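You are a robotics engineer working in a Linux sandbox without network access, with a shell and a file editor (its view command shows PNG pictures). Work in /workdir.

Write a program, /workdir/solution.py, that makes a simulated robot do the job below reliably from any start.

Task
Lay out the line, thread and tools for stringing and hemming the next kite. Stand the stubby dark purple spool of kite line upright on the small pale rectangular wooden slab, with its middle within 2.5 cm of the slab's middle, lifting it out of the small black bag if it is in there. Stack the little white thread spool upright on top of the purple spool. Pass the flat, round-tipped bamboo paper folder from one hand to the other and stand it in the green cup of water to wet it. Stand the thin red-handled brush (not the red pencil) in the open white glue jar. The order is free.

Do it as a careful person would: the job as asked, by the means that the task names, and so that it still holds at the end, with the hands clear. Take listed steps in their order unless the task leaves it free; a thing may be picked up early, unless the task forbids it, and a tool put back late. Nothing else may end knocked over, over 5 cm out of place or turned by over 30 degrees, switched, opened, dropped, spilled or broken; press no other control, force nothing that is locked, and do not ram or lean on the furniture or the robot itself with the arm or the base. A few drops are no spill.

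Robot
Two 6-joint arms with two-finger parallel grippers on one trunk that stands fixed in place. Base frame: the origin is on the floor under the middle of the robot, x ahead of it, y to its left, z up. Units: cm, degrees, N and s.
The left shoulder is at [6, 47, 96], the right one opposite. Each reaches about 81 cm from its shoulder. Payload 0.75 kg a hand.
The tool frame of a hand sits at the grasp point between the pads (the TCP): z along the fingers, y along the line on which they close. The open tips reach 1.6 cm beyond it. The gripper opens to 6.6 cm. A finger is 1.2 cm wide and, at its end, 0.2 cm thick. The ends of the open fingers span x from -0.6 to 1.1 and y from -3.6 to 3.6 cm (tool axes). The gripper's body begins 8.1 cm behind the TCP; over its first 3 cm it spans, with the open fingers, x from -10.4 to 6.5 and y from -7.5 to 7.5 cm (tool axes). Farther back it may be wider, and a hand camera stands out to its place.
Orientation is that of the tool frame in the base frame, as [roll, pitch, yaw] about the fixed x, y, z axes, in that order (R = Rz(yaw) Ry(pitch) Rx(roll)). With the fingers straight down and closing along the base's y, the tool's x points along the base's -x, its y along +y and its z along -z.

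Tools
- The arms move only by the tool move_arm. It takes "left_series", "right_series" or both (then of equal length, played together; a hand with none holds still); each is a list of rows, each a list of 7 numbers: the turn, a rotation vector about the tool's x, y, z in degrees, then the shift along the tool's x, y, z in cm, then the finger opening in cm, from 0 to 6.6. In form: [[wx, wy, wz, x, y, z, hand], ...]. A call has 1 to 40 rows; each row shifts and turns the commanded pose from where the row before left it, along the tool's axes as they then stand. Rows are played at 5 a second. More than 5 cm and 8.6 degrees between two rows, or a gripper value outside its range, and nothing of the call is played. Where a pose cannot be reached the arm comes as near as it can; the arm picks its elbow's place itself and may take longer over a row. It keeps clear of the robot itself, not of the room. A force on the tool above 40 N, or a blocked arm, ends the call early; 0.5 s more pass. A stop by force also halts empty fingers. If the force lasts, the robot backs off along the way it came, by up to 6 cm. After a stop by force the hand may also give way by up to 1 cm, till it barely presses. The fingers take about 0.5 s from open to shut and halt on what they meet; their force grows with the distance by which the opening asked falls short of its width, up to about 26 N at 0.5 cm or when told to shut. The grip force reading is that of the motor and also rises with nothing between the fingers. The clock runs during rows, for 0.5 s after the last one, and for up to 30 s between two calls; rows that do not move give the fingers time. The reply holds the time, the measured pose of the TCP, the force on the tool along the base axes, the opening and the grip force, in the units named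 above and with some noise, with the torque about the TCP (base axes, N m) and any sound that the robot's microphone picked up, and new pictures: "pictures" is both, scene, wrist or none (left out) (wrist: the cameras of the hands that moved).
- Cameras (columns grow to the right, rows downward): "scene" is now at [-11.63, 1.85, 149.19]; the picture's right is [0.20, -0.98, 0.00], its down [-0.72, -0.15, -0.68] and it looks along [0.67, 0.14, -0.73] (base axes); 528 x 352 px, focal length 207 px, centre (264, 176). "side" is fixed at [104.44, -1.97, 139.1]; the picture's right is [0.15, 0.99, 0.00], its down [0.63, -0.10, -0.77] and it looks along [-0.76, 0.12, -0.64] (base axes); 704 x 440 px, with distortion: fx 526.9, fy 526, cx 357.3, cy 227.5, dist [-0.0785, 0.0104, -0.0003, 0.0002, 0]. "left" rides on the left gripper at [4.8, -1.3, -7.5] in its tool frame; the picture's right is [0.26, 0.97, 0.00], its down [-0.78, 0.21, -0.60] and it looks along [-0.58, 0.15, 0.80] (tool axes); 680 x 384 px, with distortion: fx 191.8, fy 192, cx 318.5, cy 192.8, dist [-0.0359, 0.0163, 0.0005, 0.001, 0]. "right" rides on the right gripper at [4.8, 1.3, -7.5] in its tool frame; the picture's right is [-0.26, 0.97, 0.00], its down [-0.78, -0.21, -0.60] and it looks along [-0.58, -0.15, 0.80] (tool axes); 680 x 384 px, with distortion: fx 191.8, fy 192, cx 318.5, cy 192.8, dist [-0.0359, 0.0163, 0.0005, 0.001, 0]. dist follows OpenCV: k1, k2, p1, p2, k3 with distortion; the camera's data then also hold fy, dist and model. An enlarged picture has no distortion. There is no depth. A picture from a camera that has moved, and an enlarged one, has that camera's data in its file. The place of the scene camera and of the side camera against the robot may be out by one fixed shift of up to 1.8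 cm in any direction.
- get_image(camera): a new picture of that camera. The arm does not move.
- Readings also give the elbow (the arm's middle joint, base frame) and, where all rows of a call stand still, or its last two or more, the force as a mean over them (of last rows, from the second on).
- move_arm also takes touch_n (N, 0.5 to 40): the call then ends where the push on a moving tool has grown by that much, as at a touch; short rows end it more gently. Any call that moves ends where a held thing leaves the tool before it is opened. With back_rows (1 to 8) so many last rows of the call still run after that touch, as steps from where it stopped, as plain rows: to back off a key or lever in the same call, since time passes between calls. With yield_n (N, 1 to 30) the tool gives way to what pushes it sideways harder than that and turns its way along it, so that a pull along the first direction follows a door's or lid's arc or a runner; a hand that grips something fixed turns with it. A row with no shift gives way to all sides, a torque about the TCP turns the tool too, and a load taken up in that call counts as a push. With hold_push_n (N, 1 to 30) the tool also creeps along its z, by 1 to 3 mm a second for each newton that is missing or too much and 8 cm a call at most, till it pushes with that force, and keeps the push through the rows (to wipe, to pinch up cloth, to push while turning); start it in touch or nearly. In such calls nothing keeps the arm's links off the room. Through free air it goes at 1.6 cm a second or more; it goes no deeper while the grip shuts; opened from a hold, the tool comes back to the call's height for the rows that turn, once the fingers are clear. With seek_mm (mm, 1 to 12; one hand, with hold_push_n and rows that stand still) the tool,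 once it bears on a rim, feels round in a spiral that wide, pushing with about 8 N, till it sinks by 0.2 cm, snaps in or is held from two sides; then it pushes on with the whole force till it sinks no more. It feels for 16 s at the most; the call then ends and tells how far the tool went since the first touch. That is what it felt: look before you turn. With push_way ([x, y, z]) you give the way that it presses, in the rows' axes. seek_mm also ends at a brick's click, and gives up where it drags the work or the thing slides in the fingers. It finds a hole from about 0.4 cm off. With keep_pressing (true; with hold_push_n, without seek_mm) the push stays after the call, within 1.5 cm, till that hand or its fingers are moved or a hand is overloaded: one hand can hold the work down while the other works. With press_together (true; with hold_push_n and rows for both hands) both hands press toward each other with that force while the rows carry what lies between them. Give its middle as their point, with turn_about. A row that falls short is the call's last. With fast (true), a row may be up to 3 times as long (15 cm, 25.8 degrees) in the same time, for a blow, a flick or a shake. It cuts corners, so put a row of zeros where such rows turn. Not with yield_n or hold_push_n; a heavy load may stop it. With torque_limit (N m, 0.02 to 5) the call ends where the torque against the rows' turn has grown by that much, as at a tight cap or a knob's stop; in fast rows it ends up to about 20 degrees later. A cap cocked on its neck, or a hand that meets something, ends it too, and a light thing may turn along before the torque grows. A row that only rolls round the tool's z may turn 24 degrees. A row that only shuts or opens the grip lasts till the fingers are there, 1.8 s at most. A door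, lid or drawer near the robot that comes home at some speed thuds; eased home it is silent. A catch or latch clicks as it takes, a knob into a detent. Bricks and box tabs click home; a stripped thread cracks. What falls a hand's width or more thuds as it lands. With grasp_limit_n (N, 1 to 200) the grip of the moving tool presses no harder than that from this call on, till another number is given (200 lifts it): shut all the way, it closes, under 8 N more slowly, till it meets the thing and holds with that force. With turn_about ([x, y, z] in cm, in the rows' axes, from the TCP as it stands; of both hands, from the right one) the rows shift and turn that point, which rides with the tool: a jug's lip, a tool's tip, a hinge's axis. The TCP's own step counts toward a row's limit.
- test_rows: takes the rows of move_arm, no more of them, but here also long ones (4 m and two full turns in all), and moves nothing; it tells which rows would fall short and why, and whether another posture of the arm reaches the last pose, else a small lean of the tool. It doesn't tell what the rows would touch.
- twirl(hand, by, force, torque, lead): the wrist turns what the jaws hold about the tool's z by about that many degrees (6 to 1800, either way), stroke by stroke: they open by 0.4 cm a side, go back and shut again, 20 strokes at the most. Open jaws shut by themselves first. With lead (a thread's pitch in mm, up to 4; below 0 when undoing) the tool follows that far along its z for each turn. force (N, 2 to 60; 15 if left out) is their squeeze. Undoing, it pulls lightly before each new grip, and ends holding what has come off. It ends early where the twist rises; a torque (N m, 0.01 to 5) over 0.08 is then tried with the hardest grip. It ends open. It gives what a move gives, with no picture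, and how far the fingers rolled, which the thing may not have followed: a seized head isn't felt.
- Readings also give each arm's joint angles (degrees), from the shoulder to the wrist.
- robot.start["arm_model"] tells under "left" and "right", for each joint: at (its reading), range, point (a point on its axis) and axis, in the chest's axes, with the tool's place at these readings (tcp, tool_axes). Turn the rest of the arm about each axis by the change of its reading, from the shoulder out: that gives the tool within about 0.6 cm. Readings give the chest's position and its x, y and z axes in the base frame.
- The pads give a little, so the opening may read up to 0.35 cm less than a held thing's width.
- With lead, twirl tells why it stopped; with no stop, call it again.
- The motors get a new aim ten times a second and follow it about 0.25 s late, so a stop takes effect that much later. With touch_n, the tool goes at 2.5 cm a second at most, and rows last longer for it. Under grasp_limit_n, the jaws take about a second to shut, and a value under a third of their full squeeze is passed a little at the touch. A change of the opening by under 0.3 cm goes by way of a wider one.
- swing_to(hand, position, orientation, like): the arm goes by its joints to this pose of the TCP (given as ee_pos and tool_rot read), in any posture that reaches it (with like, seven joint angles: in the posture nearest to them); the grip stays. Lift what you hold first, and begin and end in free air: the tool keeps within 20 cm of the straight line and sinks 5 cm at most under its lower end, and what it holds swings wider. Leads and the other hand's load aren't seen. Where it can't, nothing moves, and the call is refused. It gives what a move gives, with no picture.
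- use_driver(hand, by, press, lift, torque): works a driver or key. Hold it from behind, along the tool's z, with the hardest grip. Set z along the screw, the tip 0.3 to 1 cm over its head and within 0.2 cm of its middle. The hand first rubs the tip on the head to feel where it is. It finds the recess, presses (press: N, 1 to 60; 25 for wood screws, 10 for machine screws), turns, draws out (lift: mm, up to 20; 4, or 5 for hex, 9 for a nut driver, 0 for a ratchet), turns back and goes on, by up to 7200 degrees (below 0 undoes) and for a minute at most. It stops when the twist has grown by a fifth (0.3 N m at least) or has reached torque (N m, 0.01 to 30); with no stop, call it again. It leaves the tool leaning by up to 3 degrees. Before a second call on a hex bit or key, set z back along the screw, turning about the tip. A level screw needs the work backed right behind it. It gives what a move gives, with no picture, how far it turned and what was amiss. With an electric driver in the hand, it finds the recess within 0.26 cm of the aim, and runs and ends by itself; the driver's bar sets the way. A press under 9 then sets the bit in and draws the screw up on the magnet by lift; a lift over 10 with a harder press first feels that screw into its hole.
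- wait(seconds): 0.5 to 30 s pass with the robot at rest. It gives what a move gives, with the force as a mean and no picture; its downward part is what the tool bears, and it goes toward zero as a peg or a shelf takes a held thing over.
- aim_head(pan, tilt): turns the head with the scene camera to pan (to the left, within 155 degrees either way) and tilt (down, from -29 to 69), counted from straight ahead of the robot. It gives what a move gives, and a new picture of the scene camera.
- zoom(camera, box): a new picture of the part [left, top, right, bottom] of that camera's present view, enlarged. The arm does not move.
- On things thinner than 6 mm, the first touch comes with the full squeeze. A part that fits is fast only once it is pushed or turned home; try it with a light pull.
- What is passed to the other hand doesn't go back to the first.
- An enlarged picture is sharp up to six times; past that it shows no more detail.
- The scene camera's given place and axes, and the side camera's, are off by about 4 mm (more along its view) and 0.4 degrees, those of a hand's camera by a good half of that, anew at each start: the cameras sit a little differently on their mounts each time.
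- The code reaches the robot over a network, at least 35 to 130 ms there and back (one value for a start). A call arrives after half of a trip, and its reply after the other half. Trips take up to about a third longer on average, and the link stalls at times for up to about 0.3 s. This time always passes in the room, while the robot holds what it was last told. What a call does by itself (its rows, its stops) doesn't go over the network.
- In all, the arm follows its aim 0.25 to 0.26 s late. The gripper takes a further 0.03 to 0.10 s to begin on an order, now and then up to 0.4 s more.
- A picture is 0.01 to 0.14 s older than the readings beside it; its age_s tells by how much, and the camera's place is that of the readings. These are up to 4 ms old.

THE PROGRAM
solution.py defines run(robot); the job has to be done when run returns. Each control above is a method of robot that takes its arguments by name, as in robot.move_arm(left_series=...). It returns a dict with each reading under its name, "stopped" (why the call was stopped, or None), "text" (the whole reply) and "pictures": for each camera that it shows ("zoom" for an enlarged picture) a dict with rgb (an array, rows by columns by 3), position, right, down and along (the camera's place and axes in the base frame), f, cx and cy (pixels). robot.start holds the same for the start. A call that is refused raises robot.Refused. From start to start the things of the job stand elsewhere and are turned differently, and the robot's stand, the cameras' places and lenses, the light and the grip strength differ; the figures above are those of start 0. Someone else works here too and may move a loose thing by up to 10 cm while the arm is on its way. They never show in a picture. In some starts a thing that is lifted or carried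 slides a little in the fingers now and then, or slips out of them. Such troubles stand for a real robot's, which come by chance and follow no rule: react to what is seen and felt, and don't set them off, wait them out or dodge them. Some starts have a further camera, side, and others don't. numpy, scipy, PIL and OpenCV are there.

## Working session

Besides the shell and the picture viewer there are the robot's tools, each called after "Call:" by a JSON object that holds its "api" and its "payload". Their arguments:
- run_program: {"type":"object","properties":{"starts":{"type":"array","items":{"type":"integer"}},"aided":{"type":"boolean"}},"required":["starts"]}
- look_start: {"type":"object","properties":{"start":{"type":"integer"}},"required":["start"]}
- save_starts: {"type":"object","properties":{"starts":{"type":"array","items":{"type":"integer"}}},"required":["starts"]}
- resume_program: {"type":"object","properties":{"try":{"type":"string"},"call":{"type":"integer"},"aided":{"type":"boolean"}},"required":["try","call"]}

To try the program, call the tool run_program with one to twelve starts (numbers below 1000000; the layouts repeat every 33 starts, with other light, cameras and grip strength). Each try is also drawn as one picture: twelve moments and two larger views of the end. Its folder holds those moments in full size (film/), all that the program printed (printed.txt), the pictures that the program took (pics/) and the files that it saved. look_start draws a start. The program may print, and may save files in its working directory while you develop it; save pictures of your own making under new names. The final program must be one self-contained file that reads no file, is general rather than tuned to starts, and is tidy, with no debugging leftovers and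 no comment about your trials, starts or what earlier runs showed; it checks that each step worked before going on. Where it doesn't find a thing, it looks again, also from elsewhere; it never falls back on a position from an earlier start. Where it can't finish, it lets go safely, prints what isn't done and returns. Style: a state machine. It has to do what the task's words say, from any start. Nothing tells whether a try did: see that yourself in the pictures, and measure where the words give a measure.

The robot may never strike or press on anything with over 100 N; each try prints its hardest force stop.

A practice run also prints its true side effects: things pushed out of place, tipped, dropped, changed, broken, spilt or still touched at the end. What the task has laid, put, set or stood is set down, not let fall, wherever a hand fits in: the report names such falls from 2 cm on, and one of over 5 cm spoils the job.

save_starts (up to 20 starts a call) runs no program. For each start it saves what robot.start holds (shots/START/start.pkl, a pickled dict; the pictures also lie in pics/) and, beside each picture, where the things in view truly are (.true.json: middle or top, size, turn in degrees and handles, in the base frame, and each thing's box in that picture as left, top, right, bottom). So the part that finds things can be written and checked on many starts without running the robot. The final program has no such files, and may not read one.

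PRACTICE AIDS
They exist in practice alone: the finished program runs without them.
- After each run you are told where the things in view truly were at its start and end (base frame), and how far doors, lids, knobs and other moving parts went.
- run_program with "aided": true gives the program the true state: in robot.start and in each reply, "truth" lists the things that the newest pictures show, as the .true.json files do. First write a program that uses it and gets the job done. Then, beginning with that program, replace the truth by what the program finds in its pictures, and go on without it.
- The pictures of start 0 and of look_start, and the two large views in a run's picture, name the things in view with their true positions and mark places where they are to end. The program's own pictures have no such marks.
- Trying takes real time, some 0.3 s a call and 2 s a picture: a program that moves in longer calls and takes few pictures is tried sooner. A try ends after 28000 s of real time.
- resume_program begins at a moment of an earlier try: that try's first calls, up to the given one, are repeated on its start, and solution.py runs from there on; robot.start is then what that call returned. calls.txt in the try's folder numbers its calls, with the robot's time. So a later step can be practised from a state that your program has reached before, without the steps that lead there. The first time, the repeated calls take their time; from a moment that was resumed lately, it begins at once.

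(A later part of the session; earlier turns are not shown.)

```bash
cd /workdir; cat runs/*5_start2/out.txt; echo; grep -E " (0.2|0.0|-0.2|-0.4) track" runs/*5_start35/out.txt | cut -c1-70
```

```text
left 0   9.0 track [-0.18  0.28 -0.77] meas [-0.17 -0.19 -0.87  0.56  0.71  0.19] [-9.5, 10.0, 3.1] [-1.30  0.20 -0.68  0.40]
left 0   4.0 track [-0.28  0.33 -0.35] meas [-0.24  0.36 -0.40  0.64  0.90 -0.01] [2.8, -3.7, 5.7] [-1.30 -0.10 -0.68  0.33]
left 0   0.7 track [ 0.17 -0.13  0.03] meas [ 0.18 -0.13 -0.01 -0.21 -0.64  0.08] [-3.6, 4.6, 5.5] [-1.30 -0.12 -0.57  0.33]
left 0   0.4 track [-0.17 -0.02 -0.13] meas [-0.20 -0.08 -0.18  0.15 -0.11  0.44] [3.3, -2.8, 4.5] [-1.30 -0.20 -0.57  0.24]
left 0   0.2 track [-0.07  0.02 -0.08] meas [-0.09 -0.05 -0.16  0.49 -0.34  0.23] [-9.1, 8.6, 5.2] [-1.30 -0.31 -0.49  0.24]
left 0   0.0 track [ 0.03 -0.01  0.03] meas [-0.00 -0.08 -0.01  0.24 -0.54  0.22] [6.9, -7.9, 10.7] [-1.30 -0.30 -0.49  0.24]
left 0  -0.2 track [ 0.03 -0.01  0.23] meas [-0.01 -0.09  0.21  0.19 -0.59  0.27] [1.2, -1.7, 11.6] [-1.30 -0.30 -0.49  0.13]
left 0  -0.4 track [ 0.04 -0.01  0.43] meas [ 0.02 -0.10  0.40  0.16 -0.58  0.09] [-9.7, 7.1, 15.2] [-1.30 -0.30 -0.49  0.13]
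left 0   4.0 track [-0.27  0.25 -0.86] meas [-0.27  0.27 -0.86  0.79  0.84 -0.12] [-1.7, 2.2, -10.1] [-1.70 -0.30 -0.49  0.13]
left 35 unreach -6.143508344422727
left -25   9.0 track [-0.12  0.01 -0.16] meas [-0.10 -0.01 -0.14 -0.22  0.04 -0.15] [-12.7, 14.6, 1.8] [-1.70 -0.29 -0.74  0.13]
left -25   4.0 track [-0.03  0.16 -0.15] meas [ 0.13 -0.10 -0.32  2.49  1.66  0.20] [-10.5, 11.7, 5.0] [-1.70 -0.44 -0.74  0.13]
left -25   0.7 track [ 0.09 -0.09  0.08] meas [ 0.10 -0.28  0.20 -0.36 -0.13 -0.06] [-9.5, 10.2, 5.8] [-1.70 -0.38 -0.65  0.13]
left -25   0.4 track [ 0.05 -0.15 -0.04] meas [ 0.04 -0.33  0.07 -0.86 -0.18 -0.50] [-5.0, 4.9, 3.3] [-1.70 -0.35 -0.65  0.13]
left -25   0.2 track [-0.04 -0.04  0.03] meas [-0.04 -0.19  0.15 -0.76  0.11 -0.37] [-10.0, 9.5, 6.0] [-1.70 -0.30 -0.65  0.13]
left -25   0.0 track [-0.01 -0.04 -0.00] meas [-0.06 -0.18  0.11 -0.92  0.08 -0.47] [-13.8, 13.2, 6.6] [-1.70 -0.40 -0.48  0.13]
left -25  -0.2 track [-0.00 -0.05  0.20] meas [-0.03 -0.18  0.30 -0.92  0.27 -0.47] [-4.9, 4.9, 7.6] [-1.70 -0.40 -0.48  0.13]
left -25  -0.4 track [ 0.01 -0.05  0.39] meas [-0.04 -0.19  0.50 -0.84  0.19 -0.45] [-1.4, 0.8, 10.9] [-1.70 -0.40 -0.48  0.13]
left -25   4.0 track [-0.23  0.30 -0.61] meas [-0.08  0.04 -0.62  2.22  1.73  0.13] [12.7, -14.4, -9.4] [-2.10 -0.40 -0.48 -0.12]
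right 0   9.0 track [-0.20 -0.34 -0.56] meas [-0.57  0.24 -0.54 -0.10  1.03  0.58] [-7.2, -9.8, 4.4] [-1.30  0.20 -0.40  0.40]
right 0   4.0 track [-0.16 -0.28 -0.25] meas [-0.14 -0.21 -0.18 -0.75  0.65 -0.52] [1.6, 1.9, 5.7] [-1.30  0.02 -0.40  0.25]
right 0   0.7 track [-0.08 -0.05 -0.15] meas [ 0.39  0.40 -0.51 -5.59  3.83 -3.79] [-7.8, -7.8, 7.1] [-1.30 -0.19 -0.26  0.25]
right 0   0.4 track [ 0.04  0.06 -0.09] meas None [-0.2, 2.7, 4.8] [-1.30 -0.28 -0.26  0.25]
right 0   0.2 track [-0.01 -0.07 -0.03] meas None [-4.7, -6.8, 4.7] [-1.30 -0.28 -0.26  0.25]
right 0   0.0 track [-0.03 -0.04  0.10] meas None [-9.5, -12.1, 10.1] [-1.30 -0.18 -0.27  0.25]
right 0  -0.2 track [-0.01 -0.00  0.30] meas None [-11.4, -15.1, 15.0] [-1.30 -0.18 -0.22  0.25]
right 0  -0.4 track [-0.00 -0.00  0.50] meas None [-1.4, -2.3, 23.9] [-1.30 -0.18 -0.22  0.25]
right 0   4.0 track [-0.40 -0.35 -0.85] meas [-0.40 -0.41 -0.76 -1.04  1.09  0.19] [7.1, 7.2, -9.8] [-1.70 -0.18 -0.22  0.25]
right 35 unreach -50.216310489047295
right -25   9.0 track [-0.12 -0.10 -0.13] meas [-0.02 -0.17 -0.09  0.15  0.30 -0.02] [-11.5, -12.8, 2.8] [-1.70 -0.12 -0.55  0.25]
right -25   4.0 track [ 0.18  0.22 -0.05] meas [ 0.39  0.46 -0.26 -1.15  0.69 -0.46] [-1.7, -1.0, 4.8] [-1.70 -0.17 -0.38  0.25]
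right -25   0.7 track [-0.13 -0.16 -0.01] meas [ 0.09  0.09 -0.09 -2.17  2.19 -0.99] [-8.9, -9.9, 6.8] [-1.70 -0.11 -0.38  0.25]
right -25   0.4 track [-0.08 -0.09 -0.11] meas [ 0.11  0.10 -0.22 -2.09  2.15 -1.05] [-9.1, -9.6, 6.9] [-1.70 -0.24 -0.38  0.25]
right -25   0.2 track [-0.04 -0.03  0.00] meas [ 0.18  0.17 -0.11 -1.91  2.08 -0.96] [-7.9, -8.5, 7.0] [-1.70 -0.24 -0.38  0.25]
right -25   0.0 track [-0.00  0.01  0.15] meas [ 0.20  0.20  0.04 -1.73  2.03 -0.75] [-8.7, -8.7, 9.2] [-1.70 -0.24 -0.38  0.25]
right -25  -0.2 track [ 0.05  0.01  0.34] meas [ 0.21  0.19  0.25 -1.63  2.16 -0.68] [-9.4, -12.0, 11.8] [-1.70 -0.24 -0.38  0.25]
right -25  -0.4 track [ 0.05  0.00  0.54] meas [ 0.20  0.20  0.44 -1.66  2.11 -0.62] [-7.5, -8.5, 17.1] [-1.70 -0.24 -0.38  0.25]
right -25   4.0 track [-0.40 -0.34 -0.78] meas [-0.22 -0.20 -0.88 -1.95  1.72 -0.05] [10.1, 12.5, -10.1] [-2.10 -0.24 -0.38 -0.13]

left 0   0.2 track [-0.04 -0.00 -0.08] meas None [-9.4, 8.8, 4.6] [-1.
left 0   0.0 track [-0.05  0.01 -0.03] meas [ 1.07 -1.53 -1.44  0.90 -
left 0  -0.2 track [ 0.14 -0.15  0.12] meas [ 1.31 -1.97 -1.46  1.14 -
left 0  -0.4 track [ 0.11 -0.12  0.29] meas [ 1.31 -1.97 -1.29  0.88 -
left -25   0.2 track [-0.02  0.02 -0.13] meas [-0.01 -0.06 -0.29 -0.34
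left -25   0.0 track [-0.02  0.03  0.05] meas [-0.03 -0.08 -0.08 -0.25
left -25  -0.2 track [-0.03  0.06  0.10] meas [-0.09 -0.06  0.02 -0.37
left -25  -0.4 track [-0.02  0.05  0.30] meas [-0.08 -0.05  0.21 -0.42
right 0   0.2 track [-0.03  0.01 -0.04] meas [ 0.09  0.09 -0.24 -0.37 
right 0   0.0 track [-0.02  0.02  0.01] meas [ 0.18  0.02 -0.26 -0.52 
right 0  -0.2 track [ 0.04  0.06  0.04] meas [ 0.29  0.07 -0.29 -0.70 
right 0  -0.4 track [ 0.06  0.07  0.22] meas [ 0.32  0.10 -0.11 -0.76 
right -25   0.2 track [-0.09 -0.05  0.09] meas [ 0.08  0.22 -0.05 -1.9
right -25   0.0 track [-0.13 -0.16 -0.05] meas [ 0.01  0.08 -0.17 -1.8
right -25  -0.2 track [-0.09 -0.13  0.10] meas [ 0.04  0.12 -0.04 -1.9
right -25  -0.4 track [-0.08 -0.11  0.28] meas [ 0.04  0.12  0.15 -2.0
```

```bash
cd /workdir && ls -la . src dev runs && cat src/10_geometry.py
```

```text
.:
total 72
drwxr-xr-x  8 agent agent  4096 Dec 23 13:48 .
drwxr-xr-x 22 root  root   4096 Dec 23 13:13 ..
drwxr-xr-x  2 agent agent  4096 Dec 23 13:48 dev
drwxr-xr-x  2 agent agent  4096 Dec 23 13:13 pics
drwxr-xr-x  9 agent agent  4096 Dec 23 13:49 runs
drwxr-xr-x 42 agent agent  4096 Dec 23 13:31 shots
-rw-r--r--  1 agent agent 33168 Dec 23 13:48 solution.py
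drwxr-xr-x  2 agent agent  4096 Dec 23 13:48 src
drwxr-xr-x  3 agent agent  4096 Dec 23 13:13 start0

dev:
total 108
drwxr-xr-x 2 agent agent  4096 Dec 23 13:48 .
drwxr-xr-x 8 agent agent  4096 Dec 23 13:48 ..
-rw-r--r-- 1 agent agent  1705 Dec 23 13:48 exp_touch.py
-rw-r--r-- 1 agent agent  1719 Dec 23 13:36 kin.py
-rw-r--r-- 1 agent agent   677 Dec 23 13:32 mont.py
-rw-r--r-- 1 agent agent   666 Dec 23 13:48 rec.py
-rw-r--r-- 1 agent agent  4443 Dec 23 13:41 reg.py
-rw-r--r-- 1 agent agent   827 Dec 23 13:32 summ.py
-rw-r--r-- 1 agent agent 33874 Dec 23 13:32 summ.txt
-rw-r--r-- 1 agent agent   820 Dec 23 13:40 t1.py
-rw-r--r-- 1 agent agent   908 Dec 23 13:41 t2.py
-rw-r--r-- 1 agent agent  1595 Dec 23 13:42 t3.py
-rw-r--r-- 1 agent agent  1028 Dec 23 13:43 t4.py
-rw-r--r-- 1 agent agent  1463 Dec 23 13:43 t5.py
-rw-r--r-- 1 agent agent  1958 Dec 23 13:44 t6.py
-rw-r--r-- 1 agent agent  1223 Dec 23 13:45 t7.py
-rw-r--r-- 1 agent agent  1459 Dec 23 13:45 t8.py
-rw-r--r-- 1 agent agent  1472 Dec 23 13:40 vis.py

runs:
total 36
drwxr-xr-x 9 agent agent 4096 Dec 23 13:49 .
drwxr-xr-x 8 agent agent 4096 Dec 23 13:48 ..
drwxr-xr-x 4 agent agent 4096 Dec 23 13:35 003_start0
drwxr-xr-x 4 agent agent 4096 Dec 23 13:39 004_start0
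drwxr-xr-x 4 agent agent 4096 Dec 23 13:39 004_start12
drwxr-xr-x 4 agent agent 4096 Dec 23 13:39 004_start14
drwxr-xr-x 4 agent agent 4096 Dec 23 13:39 004_start7
drwxr-xr-x 4 agent agent 4096 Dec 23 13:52 005_start2
drwxr-xr-x 4 agent agent 4096 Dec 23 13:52 005_start35

src:
total 44
drwxr-xr-x 2 agent agent  4096 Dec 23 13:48 .
drwxr-xr-x 8 agent agent  4096 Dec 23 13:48 ..
-rw-r--r-- 1 agent agent  3261 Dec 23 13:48 10_geometry.py
-rw-r--r-- 1 agent agent  7852 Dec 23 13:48 20_arm.py
-rw-r--r-- 1 agent agent 12595 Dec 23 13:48 30_view.py
-rw-r--r-- 1 agent agent  7089 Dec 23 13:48 40_rig.py
"""Lays out the line, thread, paper folder and glue brush for the next kite.

Lengths are in cm and angles in radians, unless a name or a comment says degrees.
Everything is placed in one frame, that of the table as the scene camera sees it. Each hand
finds its own true pose in that frame by matching the wood grain in its camera's pictures.
"""
import itertools
from dataclasses import dataclass
from enum import Enum, auto
from functools import cached_property

import cv2
import numpy as np
from scipy import ndimage
from scipy.spatial.transform import Rotation

SIDES = ("left", "right")
X, Y, Z = np.eye(3)
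DEG = np.pi / 180
TABLE = 71.8  # height given to the table top; the hands learn where that is for them


# ---------------------------------------------------------------- geometry

def rot(vector):
    """Rotation matrices from rotation vectors."""
    vector = np.array(vector, float)
    flat = Rotation.from_rotvec(vector.reshape(-1, 3)).as_matrix()
    return flat.reshape(vector.shape[:-1] + (3, 3))


def about(axis, angle):
    return rot(np.asarray(angle, float)[..., None] * axis)


def rotvec(matrix):
    return Rotation.from_matrix(matrix).as_rotvec()


def pose(turn=np.eye(3), place=(0, 0, 0)):
    """4 x 4 poses; either part may be a stack."""
    turn, place = np.asarray(turn), np.asarray(place)
    out = np.zeros(np.broadcast_shapes(turn.shape[:-2], place.shape[:-1]) + (4, 4))
    out[..., :3, :3], out[..., :3, 3], out[..., 3, 3] = turn, place, 1
    return out


def inv(poses):
    return np.linalg.inv(poses)


def apply(poses, points):
    return np.asarray(points) @ poses[..., :3, :3].swapaxes(-1, -2) + poses[..., None, :3, 3]


def shifted(poses, by):
    return pose(place=by) @ poses


def difference(a, b):
    """Shift and rotation vector that lead from pose b to pose a."""
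    return np.r_[a[:3, 3] - b[:3, 3], rotvec(a[:3, :3] @ b[:3, :3].T)]


def length(vectors):
    return np.linalg.norm(vectors, axis=-1)


def unit(vectors):
    return vectors / np.maximum(length(vectors), 1e-9)[..., None]


def bearing(vectors):
    return np.arctan2(vectors[..., 1], vectors[..., 0])


def level(angle):
    """Horizontal unit vectors at these bearings."""
    angle = np.asarray(angle, float)
    return np.stack([np.cos(angle), np.sin(angle), np.zeros_like(angle)], -1)


def combinations(*choices):
    """One flat array for each list of choices; together they run through all combinations."""
    return [a.ravel() for a in np.meshgrid(*choices, indexing="ij")]


def lattice(xs, ys, zs):
    return np.stack(combinations(xs, ys, zs), -1).astype(float)


def hand_turn(heading, tilt):
    """Tool axes with level jaws and the fingers tilted from straight down toward the heading."""
    return about(Z, heading) @ about(Y, -np.asarray(tilt)) @ np.diag([-1.0, 1.0, -1.0])


def climb(score, spread, rounds=6, tries=160):
    """Maximises a vectorised score near zero by a random search that narrows."""
    dice = np.random.default_rng(0)
    best, spread = np.zeros(len(spread)), np.array(spread, float)
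    for _ in range(rounds):
        trial = best + dice.normal(size=(tries, len(best))) * spread
        trial[0] = best
        best, spread = trial[np.argmax(score(trial))], spread * 0.55
    return best
```

```bash
cd /workdir && cat src/20_arm.py
```

```text
# ---------------------------------------------------------------- arms

OPEN = 6.6
FINGERTIP = 1.6  # how far the tips reach beyond the TCP
PAD_MIDDLE = 0.3  # tool x of the pads' middle line


def hand_parts(opening):
    """Corners of the convex pieces of a hand, in its tool frame; the fingers come first."""
    wedge = np.array([[-0.15, 0, 1.6], [0.9, 0, 1.6], [-0.15, 0.1, 1.6], [0.9, 0.1, 1.6],
                      [-1.25, 0, -5.2], [2.0, 0, -5.2], [-0.9, 2.8, -3], [1.6, 2.8, -3]])
    knuckle = np.vstack([lattice([-1, 1.9], [1.6, 4], [-3.1]), lattice([-1.4, 2.2], [0, 4.6], [-4.8, -7])])
    fingers = [(part + [0, opening / 2, 0]) * [1, sign, 1] for sign in (-1, 1) for part in (wedge, knuckle)]
    return fingers + [lattice([-3.5, 3.5], [-7.5, 7.5], [-7.5, -11]),
                      lattice([-10.4, 6.5], [-3.2, 3.2], [-7.5, -13]),
                      lattice([-3.5, 3.5], [-3.5, 3.5], [-11, -23])]


class Arm:
    """Kinematics of one arm, with what has been learnt of its errors and its friction.

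    The angles are waist, shoulder, elbow, forearm roll, wrist pitch and wrist roll; all are
    zero with the arm stretched level along x.
    """

    AXES = (Z, Y, Y, X, Y, X)
    TOOL = about(Y, 90 * DEG)
    # Joint offsets, sag of four joints, tool shift and turn, table shift, turn and scale.
    ERROR_SPREAD = np.r_[np.array([0.8, 0.6, 0.7, 2.2, 1.5, 3, 0.6, 0.3, 0.3, 0.4]) * DEG,
                         [0.1] * 3, [0.3 * DEG] * 3, [1.5] * 3, [0.4 * DEG] * 3, 0.007]
    DRIFT = np.r_[[0.06 * DEG] * 6, [0] * 17]
    PICTURE_SPREAD = np.r_[[0.03] * 3, [0.12 * DEG] * 3]

    def __init__(self, start, side):
        self.side = side
        model, joints = start["arm_model"][side], [0, 1, 3, 4, 5, 6]
        chest = pose(np.array(start["chest axes"]).T, start["chest position"])
        chain = apply(chest, [model["point"][i] for i in (1, 3, 5)] + [model["tcp"]])
        self.shoulder, self.links = chain[0], length(np.diff(chain, axis=0))
        self.errors = np.zeros(len(self.ERROR_SPREAD))
        self.doubt = np.diag(self.ERROR_SPREAD ** 2)
        # How far the command leads each joint while that turns backward and forward.
        self.lead = np.array([[-0.15, -1.3, -0.4, -0.2, -0.3, -0.15], [0.15, 0.6, 0.4, 0.2, 0.2, 0.15]]) * DEG
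        self.read(start)
        self.command, self.aim_known, self.jaws = self.angles, False, OPEN
        self.camera = inv(self.reading) @ camera_pose(start["pictures"][side])

        axes = np.array(model["axis"])[joints] @ chest[:3, :3].T
        sense = np.sign([a @ t @ b for a, t, b in zip(axes, self.link_turns(self.angles), self.AXES)])
        travel = (np.array(model["range"]) - np.array(model["at"])[:, None])[joints] * DEG
        self.limits = np.sort(self.angles[:, None] + sense[:, None] * travel).T
        self.limits[0, [2, 4]] = 10 * DEG, 15 * DEG  # off the straight elbow and wrist
        self.limits[:, 3] = -130 * DEG, 130 * DEG

    def read(self, reply):
        turn = Rotation.from_euler("xyz", reply[self.side + "_tool_rot"], degrees=True)
        self.reading = pose(turn.as_matrix(), reply[self.side + "_ee_pos"])
        self.angles = self.ideal_angles(self.reading)
        self.opening = reply[self.side + "_gripper_width"]

    def link_turns(self, angles):
        turns = [about(axis, angles[..., i]) for i, axis in enumerate(self.AXES)]
        return list(itertools.accumulate(turns, np.matmul))

    def skeleton(self, angles):
        """Elbow, wrist and tool pose of the arm as built."""
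        turns = self.link_turns(angles)
        elbow = self.shoulder + turns[1][..., 0] * self.links[0]
        wrist = elbow + turns[2][..., 0] * self.links[1]
        return elbow, wrist, pose(turns[5] @ self.TOOL, wrist + turns[5][..., 0] * self.links[2])

    def ideal_angles(self, poses):
        upper, fore, hand = self.links
        reach = poses[..., :3, 3] - hand * poses[..., :3, 2] - self.shoulder
        elbow = np.arccos(np.clip((length(reach) ** 2 - upper ** 2 - fore ** 2) / (2 * upper * fore), -1, 1))
        shoulder = (-np.arctan2(reach[..., 2], length(reach[..., :2]))
                    - np.arctan2(fore * np.sin(elbow), upper + fore * np.cos(elbow)))
        forearm = about(Z, bearing(reach)) @ about(Y, shoulder + elbow)
        m = forearm.swapaxes(-1, -2) @ poses[..., :3, :3] @ self.TOOL.T
        return np.stack([bearing(reach), shoulder, elbow, np.arctan2(m[..., 1, 0], -m[..., 2, 0]),
                         np.arccos(np.clip(m[..., 0, 0], -1, 1)), np.arctan2(m[..., 0, 1], m[..., 0, 2])], -1)

    @staticmethod
    def joint_errors(angles, errors):
        _, shoulder, elbow, roll, pitch, _ = np.moveaxis(angles, -1, 0)
        fore, zero = shoulder + elbow, np.zeros_like(roll)
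        load = np.stack([zero, (np.cos(shoulder) + np.cos(fore)) * 0.7, np.cos(fore),
                         np.cos(fore) * np.sin(roll) * np.sin(pitch),
                         np.cos(fore) * np.cos(roll) * np.cos(pitch) - np.sin(fore) * np.sin(pitch), zero], -1)
        return errors[:6] + load * np.r_[0, errors[6:10], 0]

    def true_pose(self, angles, errors=None):
        """Where the tool really is when the joints read these angles."""
        e = self.errors if errors is None else errors
        tool = self.skeleton(angles + self.joint_errors(angles, e))[2] @ pose(rot(e[13:16]), e[10:13])
        tool[..., :3, 3] = (tool[..., :3, 3] - self.shoulder) * (1 + e[22])
        return pose(rot(e[19:22]), self.shoulder + e[16:19]) @ tool

    def angles_for(self, poses):
        """What the joints must read for the tool to really be at these poses."""
        e = self.errors
        tool = inv(pose(rot(e[19:22]), self.shoulder + e[16:19])) @ poses
        tool[..., :3, 3] = tool[..., :3, 3] / (1 + e[22]) + self.shoulder
        angles = self.ideal_angles(tool @ inv(pose(rot(e[13:16]), e[10:13])))
        return angles - self.joint_errors(angles - e[:6], e)

    @property
    def pose(self):
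        return self.true_pose(self.angles)

    def slack(self, poses):
        """Degrees left to the nearest joint limit; below zero where a pose is out of reach."""
        angles = self.angles_for(poses)
        return np.minimum(angles - self.limits[0], self.limits[1] - angles).min(-1) / DEG

    def learn(self, camera, covariance):
        """Kalman update of the errors from a measured pose of the hand's camera."""
        def predict(errors):
            return self.true_pose(self.angles, errors) @ self.camera

        expected = predict(self.errors)
        slope = np.array([difference(predict(self.errors + step), expected)
                          for step in np.eye(len(self.errors)) * 1e-4]).T / 1e-4
        doubt = self.doubt + np.diag(self.DRIFT ** 2)
        noise = covariance + np.diag(self.PICTURE_SPREAD ** 2)
        gain = doubt @ slope.T @ inv(slope @ doubt @ slope.T + noise)
        self.errors = self.errors + gain @ difference(camera, expected)
        self.doubt = doubt - gain @ slope @ doubt

    def commands_along(self, angles):
        """Joint commands that lead the wanted angles by as much as friction holds them back."""
        lead, commands = self.command - self.angles, []
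        for before, after in zip([self.angles, *angles], angles):
            lead = np.clip(lead + 10 * (after - before), *self.lead)
            commands.append(after + lead)
        return np.array(commands)

    def learn_friction(self, wanted, moved):
        """Adapts the leads of the joints that were still being dragged when a move ended."""
        for way, sign in enumerate((-1, 1)):
            dragged = np.isclose(self.command - wanted, self.lead[way]) & (moved * sign > 0.1 * DEG)
            self.lead[way] += dragged * np.clip(0.7 * (wanted - self.angles), -0.4 * DEG, 0.4 * DEG)
        self.lead = np.sort(np.clip(self.lead, -2.5 * DEG, 1.5 * DEG), axis=0)
```

```bash
cd /workdir && cat src/30_view.py
```

```text
# ---------------------------------------------------------------- pictures

# From red, green and blue to brightness, red over blue, and green over both.
OPPONENT = np.float32([[1 / 3, 1 / 3, 1 / 3], [1, 0, -1], [-0.5, 1, -0.5]]).T

# Colours as boxes (lowest, highest) of those three, in logarithms and counted from the table's.
COLOURS = {
    "wood": [((-0.55, -0.24, -0.09), (0.55, 0.24, 0.09))],
    "pale": [((0.3, -0.33, 0.0), (3, 0.3, 0.2))],
    "white": [((0.1, -0.75, -0.05), (3, -0.22, 0.06))],
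    "light": [((0.45, -0.75, -0.06), (3, 0.2, 0.2))],
    "green": [((-0.6, -3, 0.13), (3, -0.7, 1))],
    "red": [((-0.9, 0.2, -1), (1.2, 3, -0.09))],
    "purple": [((-0.7, -0.8, -0.5), (1.6, -0.05, -0.06)), ((0, -0.8, -0.5), (3, -0.38, 0.0))],
    "black": [((-4, -0.9, -0.1), (-0.4, -0.2, 0.1))],
}
COLOUR_FADE = np.float32([0.25, 0.12, 0.04])


def blur(image, sigma):
    return cv2.GaussianBlur(image, (0, 0), sigma)


def sample(image, pixels, outside=0):
    """Values of an image at any array of (column, row) places."""
    flat = pixels.reshape(-1, 2).astype(np.float32)
    padded = np.pad(flat, ((0, -len(flat) % 1024), (0, 0))).reshape(-1, 1024, 2)
    values = cv2.remap(image, padded, None, cv2.INTER_LINEAR, borderValue=outside)
    return values.reshape(-1, *image.shape[2:])[:len(flat)].reshape(pixels.shape[:-1] + image.shape[2:])


def disc(radius):
    return cv2.getStructuringElement(cv2.MORPH_ELLIPSE, (2 * round(radius) + 1,) * 2)


def erode(mask, radius):
    return cv2.erode(np.uint8(mask), disc(radius)) > 0


def dilate(mask, radius):
    return cv2.dilate(np.uint8(mask), disc(radius)) > 0


def likeness(colour, name):
    """From 0 to 1: how well colours, counted from the table's, fit a named one."""
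    depth = [np.minimum(colour - np.float32(low), np.float32(high) - colour) / COLOUR_FADE
             for low, high in COLOURS[name]]
    inside = [np.minimum(np.minimum(d[..., 0], d[..., 1]), d[..., 2]) for d in depth]
    return np.clip(np.max(inside, 0) + 0.5, 0, 1)


def camera_pose(picture):
    axes = np.array([picture["right"], picture["down"], picture["along"]]).T
    return pose(Rotation.from_matrix(axes).as_matrix(), picture["position"])


class View:
    """A picture, the camera that took it, and the part of it that the robot leaves clear."""

    def __init__(self, picture, camera):
        self.rgb, self.pose = picture["rgb"], camera
        self.focal = np.float32([picture["f"], picture.get("fy", picture["f"])])
        self.centre = np.float32([picture["cx"], picture["cy"]]) - 0.5
        self.distortion = picture.get("dist")
        self.clear = np.ones(self.rgb.shape[:2], np.float32)
        self.wood = None
        self.masks = {}

    @cached_property
    def colour(self):
        return blur(np.log(self.rgb.astype(np.float32) + 6) @ OPPONENT, 0.8)

    @cached_property
    def tone(self):
        """The picture on a scale on which light and dark edges count about alike."""
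        return blur(np.sqrt(self.rgb.astype(np.float32)) @ OPPONENT * np.float32([1, 1.5, 2.5]), 0.8)

    def mask(self, name):
        if name not in self.masks:
            self.masks[name] = likeness(self.colour - self.wood, name)
        return self.masks[name]

    def project(self, points, camera=None):
        camera = np.float32(self.pose if camera is None else camera)
        local = (np.float32(points) - camera[:3, 3]) @ camera[:3, :3]
        flat = local[..., :2] / np.maximum(local[..., 2:], 1e-3)
        if self.distortion is not None:
            k1, k2, p1, p2 = map(float, self.distortion[:4])
            x, y = np.moveaxis(np.clip(flat, -4, 4), -1, 0)
            r2 = x * x + y * y
            gain = 1 + k1 * r2 + k2 * r2 * r2 + 2 * p1 * y + 2 * p2 * x
            flat = np.stack([x * gain + p2 * r2, y * gain + p1 * r2], -1)
        return np.clip(flat * self.focal + self.centre, -1e4, 1e4)

    def pixel_size(self, point):
        return float(length(point - self.pose[:3, 3]) / self.focal[0])

    def cover(self, corners):
        """Marks what a convex body hides."""
        local = apply(inv(self.pose), corners)
        if local[:, 2].max() > 1:
            pixels = local[:, :2] / np.maximum(local[:, 2:], 0.3) * self.focal + self.centre
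            hull = cv2.convexHull(np.int32(pixels))
            cv2.fillConvexPoly(self.clear, hull, 0)
            cv2.polylines(self.clear, [hull], True, 0, 5)


def mount_error(views):
    """How far a hand's camera sits off its given place, from the outline of the open fingers.

    The views are posed in the tool frame.
    """
    points, tangents = [], []
    for mirror in ([1, 1, 1], [1, -1, 1]):
        front, back = np.array([0.9, 3.3, 1.58]), np.array([-0.13, 3.3, 1.58])
        for start, run, count in ((front, back - front, 10), (back, [-0.65, 0, -4], 20),
                                  (front - 0.03 * Y, [0.465, 1.83, -3], 20)):
            points.append((start + np.outer(np.linspace(0.08, 0.92, count), run)) * mirror)
            tangents.append(np.tile(unit(np.multiply(run, mirror)), (count, 1)))
    points, tangents = np.vstack(points), np.vstack(tangents)
    along = views[0].project(points + 0.05 * tangents) - views[0].project(points)
    across = unit(along[:, ::-1] * [1, -1])

    def contrast(errors, gap):
        pixels = views[0].project(points - errors[:, None])
        steps = [sample(v.tone, pixels + gap * across) - sample(v.tone, pixels - gap * across) for v in views]
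        return np.sqrt(length(np.array(steps))).mean((0, 2))

    rough = climb(lambda e: contrast(e, 2.5), [0.22, 0.18, 0.3], rounds=2, tries=1500)
    return rough + climb(lambda e: contrast(rough + e, 1), [0.05, 0.05, 0.1], rounds=7)


class TableMap:
    """The table top's extent and wood grain, against which the hands' cameras are located."""

    CORNER, SIZE = np.array([14.0, -50.0]), np.array([68.0, 112.0])
    LEVELS = ((0.4, 0.4, 1.6), (0.2, 0.18, 0.9))  # cell, finest and coarsest grain

    def __init__(self, view):
        self.layers = []
        for stage, (cell, _, _) in enumerate(self.LEVELS):
            xs, ys = [np.arange(low, low + size, cell) for low, size in zip(self.CORNER, self.SIZE)]
            points = np.float32(lattice(xs, ys, [TABLE])).reshape(len(xs), len(ys), 3)
            pixels = view.project(points)
            colour = sample(blur(view.colour, cell * 5), pixels)
            middle = (np.abs(points[..., :2] - self.CORNER - self.SIZE / 2) < self.SIZE / 4).all(-1)
            wood = likeness(colour - np.median(colour[middle], 0), "wood") * sample(view.clear, pixels) > 0.5
            patches = ndimage.label(erode(wood, 1 / cell))[0]
            largest = patches == np.argmax(np.bincount(patches[middle])[1:]) + 1
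            outline = cv2.convexHull(np.int32(np.argwhere(largest)[:, ::-1]))
            top = dilate(cv2.fillConvexPoly(np.zeros(wood.shape, np.uint8), outline, 1), 0.4 / cell)
            wood = erode(wood, 0.4 / cell) & top
            self.layers.append((points, self.grain(colour, wood, stage), wood))
            if stage == 0:
                self.bare = points[wood]
                edge = ndimage.distance_transform_edt
                self.inland = np.float32(edge(top) - edge(~top)) * cell + 0.6

    def margin(self, points):
        """How far inside the table's edge these points lie."""
        return sample(self.inland, ((points[..., :2] - self.CORNER) / self.LEVELS[0][0])[..., ::-1], -20)

    def colour_in(self, view):
        """The table's colour in a view; None if it shows too little of it."""
        pixels = view.project(self.bare)
        colours = sample(view.colour, pixels)[sample(view.clear, pixels) > 0.99]
        colours = colours[colours[:, 1] > 0.15]
        return np.median(colours, 0) if len(colours) > 80 else None

    def grain(self, colour, wood, stage):
        cell, fine, coarse = self.LEVELS[stage]
        weight = np.float32(wood)

        def smooth(image, size):
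            return blur(image * weight, size / cell) / (blur(weight, size / cell) + 1e-4)

        band = smooth(colour[..., 0], fine) - smooth(colour[..., 0], coarse)
        return band / np.sqrt(smooth(band * band, 1.5 * coarse) + 0.015 ** 2) * weight

    def window(self, camera, stage):
        """The part of the map that a hand's camera sees in useful detail."""
        cell, radius = self.LEVELS[stage][0], min(40, 10 + 1.5 * (camera[2, 3] - TABLE))
        middle = np.clip(camera[:2, 3] + camera[:2, 2] * radius * 0.5 - self.CORNER, 0, self.SIZE)
        low, high = np.int32(np.maximum(middle - radius, 0) / cell), np.int32((middle + radius) / cell)
        return [layer[low[0]:high[0], low[1]:high[1]] for layer in self.layers[stage]]

    def rectify(self, view, camera, points, stage):
        """The grain that a view shows at these table points, where it does, and how sharply."""
        cell, pixels = self.LEVELS[stage][0], view.project(points, camera)
        rays = points - np.float32(camera[:3, 3])
        footprint = (rays * rays).sum(-1) / np.abs(rays[..., 2]) / view.focal[0]
        colour = sample(view.colour, pixels)
        wood = likeness(blur(colour, 0.8) - view.wood, "wood") * sample(view.clear, pixels) > 0.5
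        wood = erode(wood & (footprint < 0.7), 0.4 / cell)
        return self.grain(colour, wood, stage), wood, rays, 1 / (1 + (footprint / 0.3) ** 2)

    def search(self, view, turns, reach):
        """The likeliest camera poses among these turns, each shifted to where it fits best."""
        cell, camera = self.LEVELS[0][0], view.pose
        points, known, _ = self.window(camera, 0)
        seen, _, rays, weight = self.rectify(view, camera, points, 0)
        seen, pad, size = np.float32(seen * weight), int(reach / cell), seen.shape[::-1]
        known = np.pad(known, pad)
        marks = np.float32([[0.3, 0.3], [0.7, 0.3], [0.7, 0.7], [0.3, 0.7]]) * np.float32(size)
        sights = rays[0, 0] + np.c_[marks[:, ::-1] * cell, np.zeros(4)]
        found = []
        for turn in rot(turns):
            turned = sights @ turn.T
            landed = (turned * (sights[:, 2:] / turned[:, 2:]) - rays[0, 0])[:, 1::-1] / cell
            warped = cv2.warpPerspective(seen, cv2.getPerspectiveTransform(marks, np.float32(landed)), size)
            match = cv2.matchTemplate(known, warped, cv2.TM_CCORR) / (np.linalg.norm(warped) + 1e-6)
            shift = (np.array(np.unravel_index(match.argmax(), match.shape)) - pad) * cell
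            found.append((match.max(), pose(turn @ camera[:3, :3], camera[:3, 3] + np.r_[shift, 0])))
        return [camera for _, camera in sorted(found, key=lambda entry: -entry[0])[:4]]

    def align(self, view, camera, stage):
        """Gauss-Newton fit of a camera's pose. Gives the correlation, pose and covariance."""
        cell = self.LEVELS[stage][0]
        points, known, mapped = self.window(camera, stage)
        for _ in range(20):
            seen, wood, rays, weight = self.rectify(view, camera, points, stage)
            use = erode(wood & mapped, 1)
            if weight[use].sum() * cell ** 2 < 25:
                return 0, camera, None
            gx, gy = [slope[use] for slope in np.gradient((seen + known) / 2, cell)]
            a, b, rays, weight = seen[use], known[use], rays[use], weight[use]
            pull = np.stack([gx, gy, -(gx * rays[:, 0] + gy * rays[:, 1]) / rays[:, 2]], 1)
            slope, trust = np.float64(np.hstack([pull, np.cross(rays, pull)])), weight / (1 + (a - b) ** 2)
            normal = slope.T @ (slope * trust[:, None]) + np.diag([5] * 3 + [2000] * 3)
            step = 1.4 * np.linalg.solve(normal, slope.T @ (trust * (a - b)))
            camera = pose(rot(step[3:]) @ camera[:3, :3], camera[:3, 3] + step[:3])
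            if length(step[:3]) + 20 * length(step[3:]) < 0.08 * cell:
                break
        match = (weight * a * b).sum() / np.sqrt((weight * a * a).sum() * (weight * b * b).sum())
        return match, camera, inv(normal) * 0.5 * max(0.1, 1 - match) / cell ** 2

    def locate(self, view):
        """The true pose of a hand's camera and its covariance; None where the grain won't tell."""
        steps = np.arange(-6, 7, 3) * DEG
        for turns, reach in ((np.zeros((1, 3)), 2), (lattice(steps, steps, np.arange(-9, 10, 3) * DEG), 5)):
            for guess in self.search(view, turns, reach):
                match, camera, _ = self.align(view, guess, 0)
                if match > 0.55:
                    match, camera, covariance = self.align(view, camera, 1)
                    if match > 0.5:
                        return camera, covariance
        return None
```

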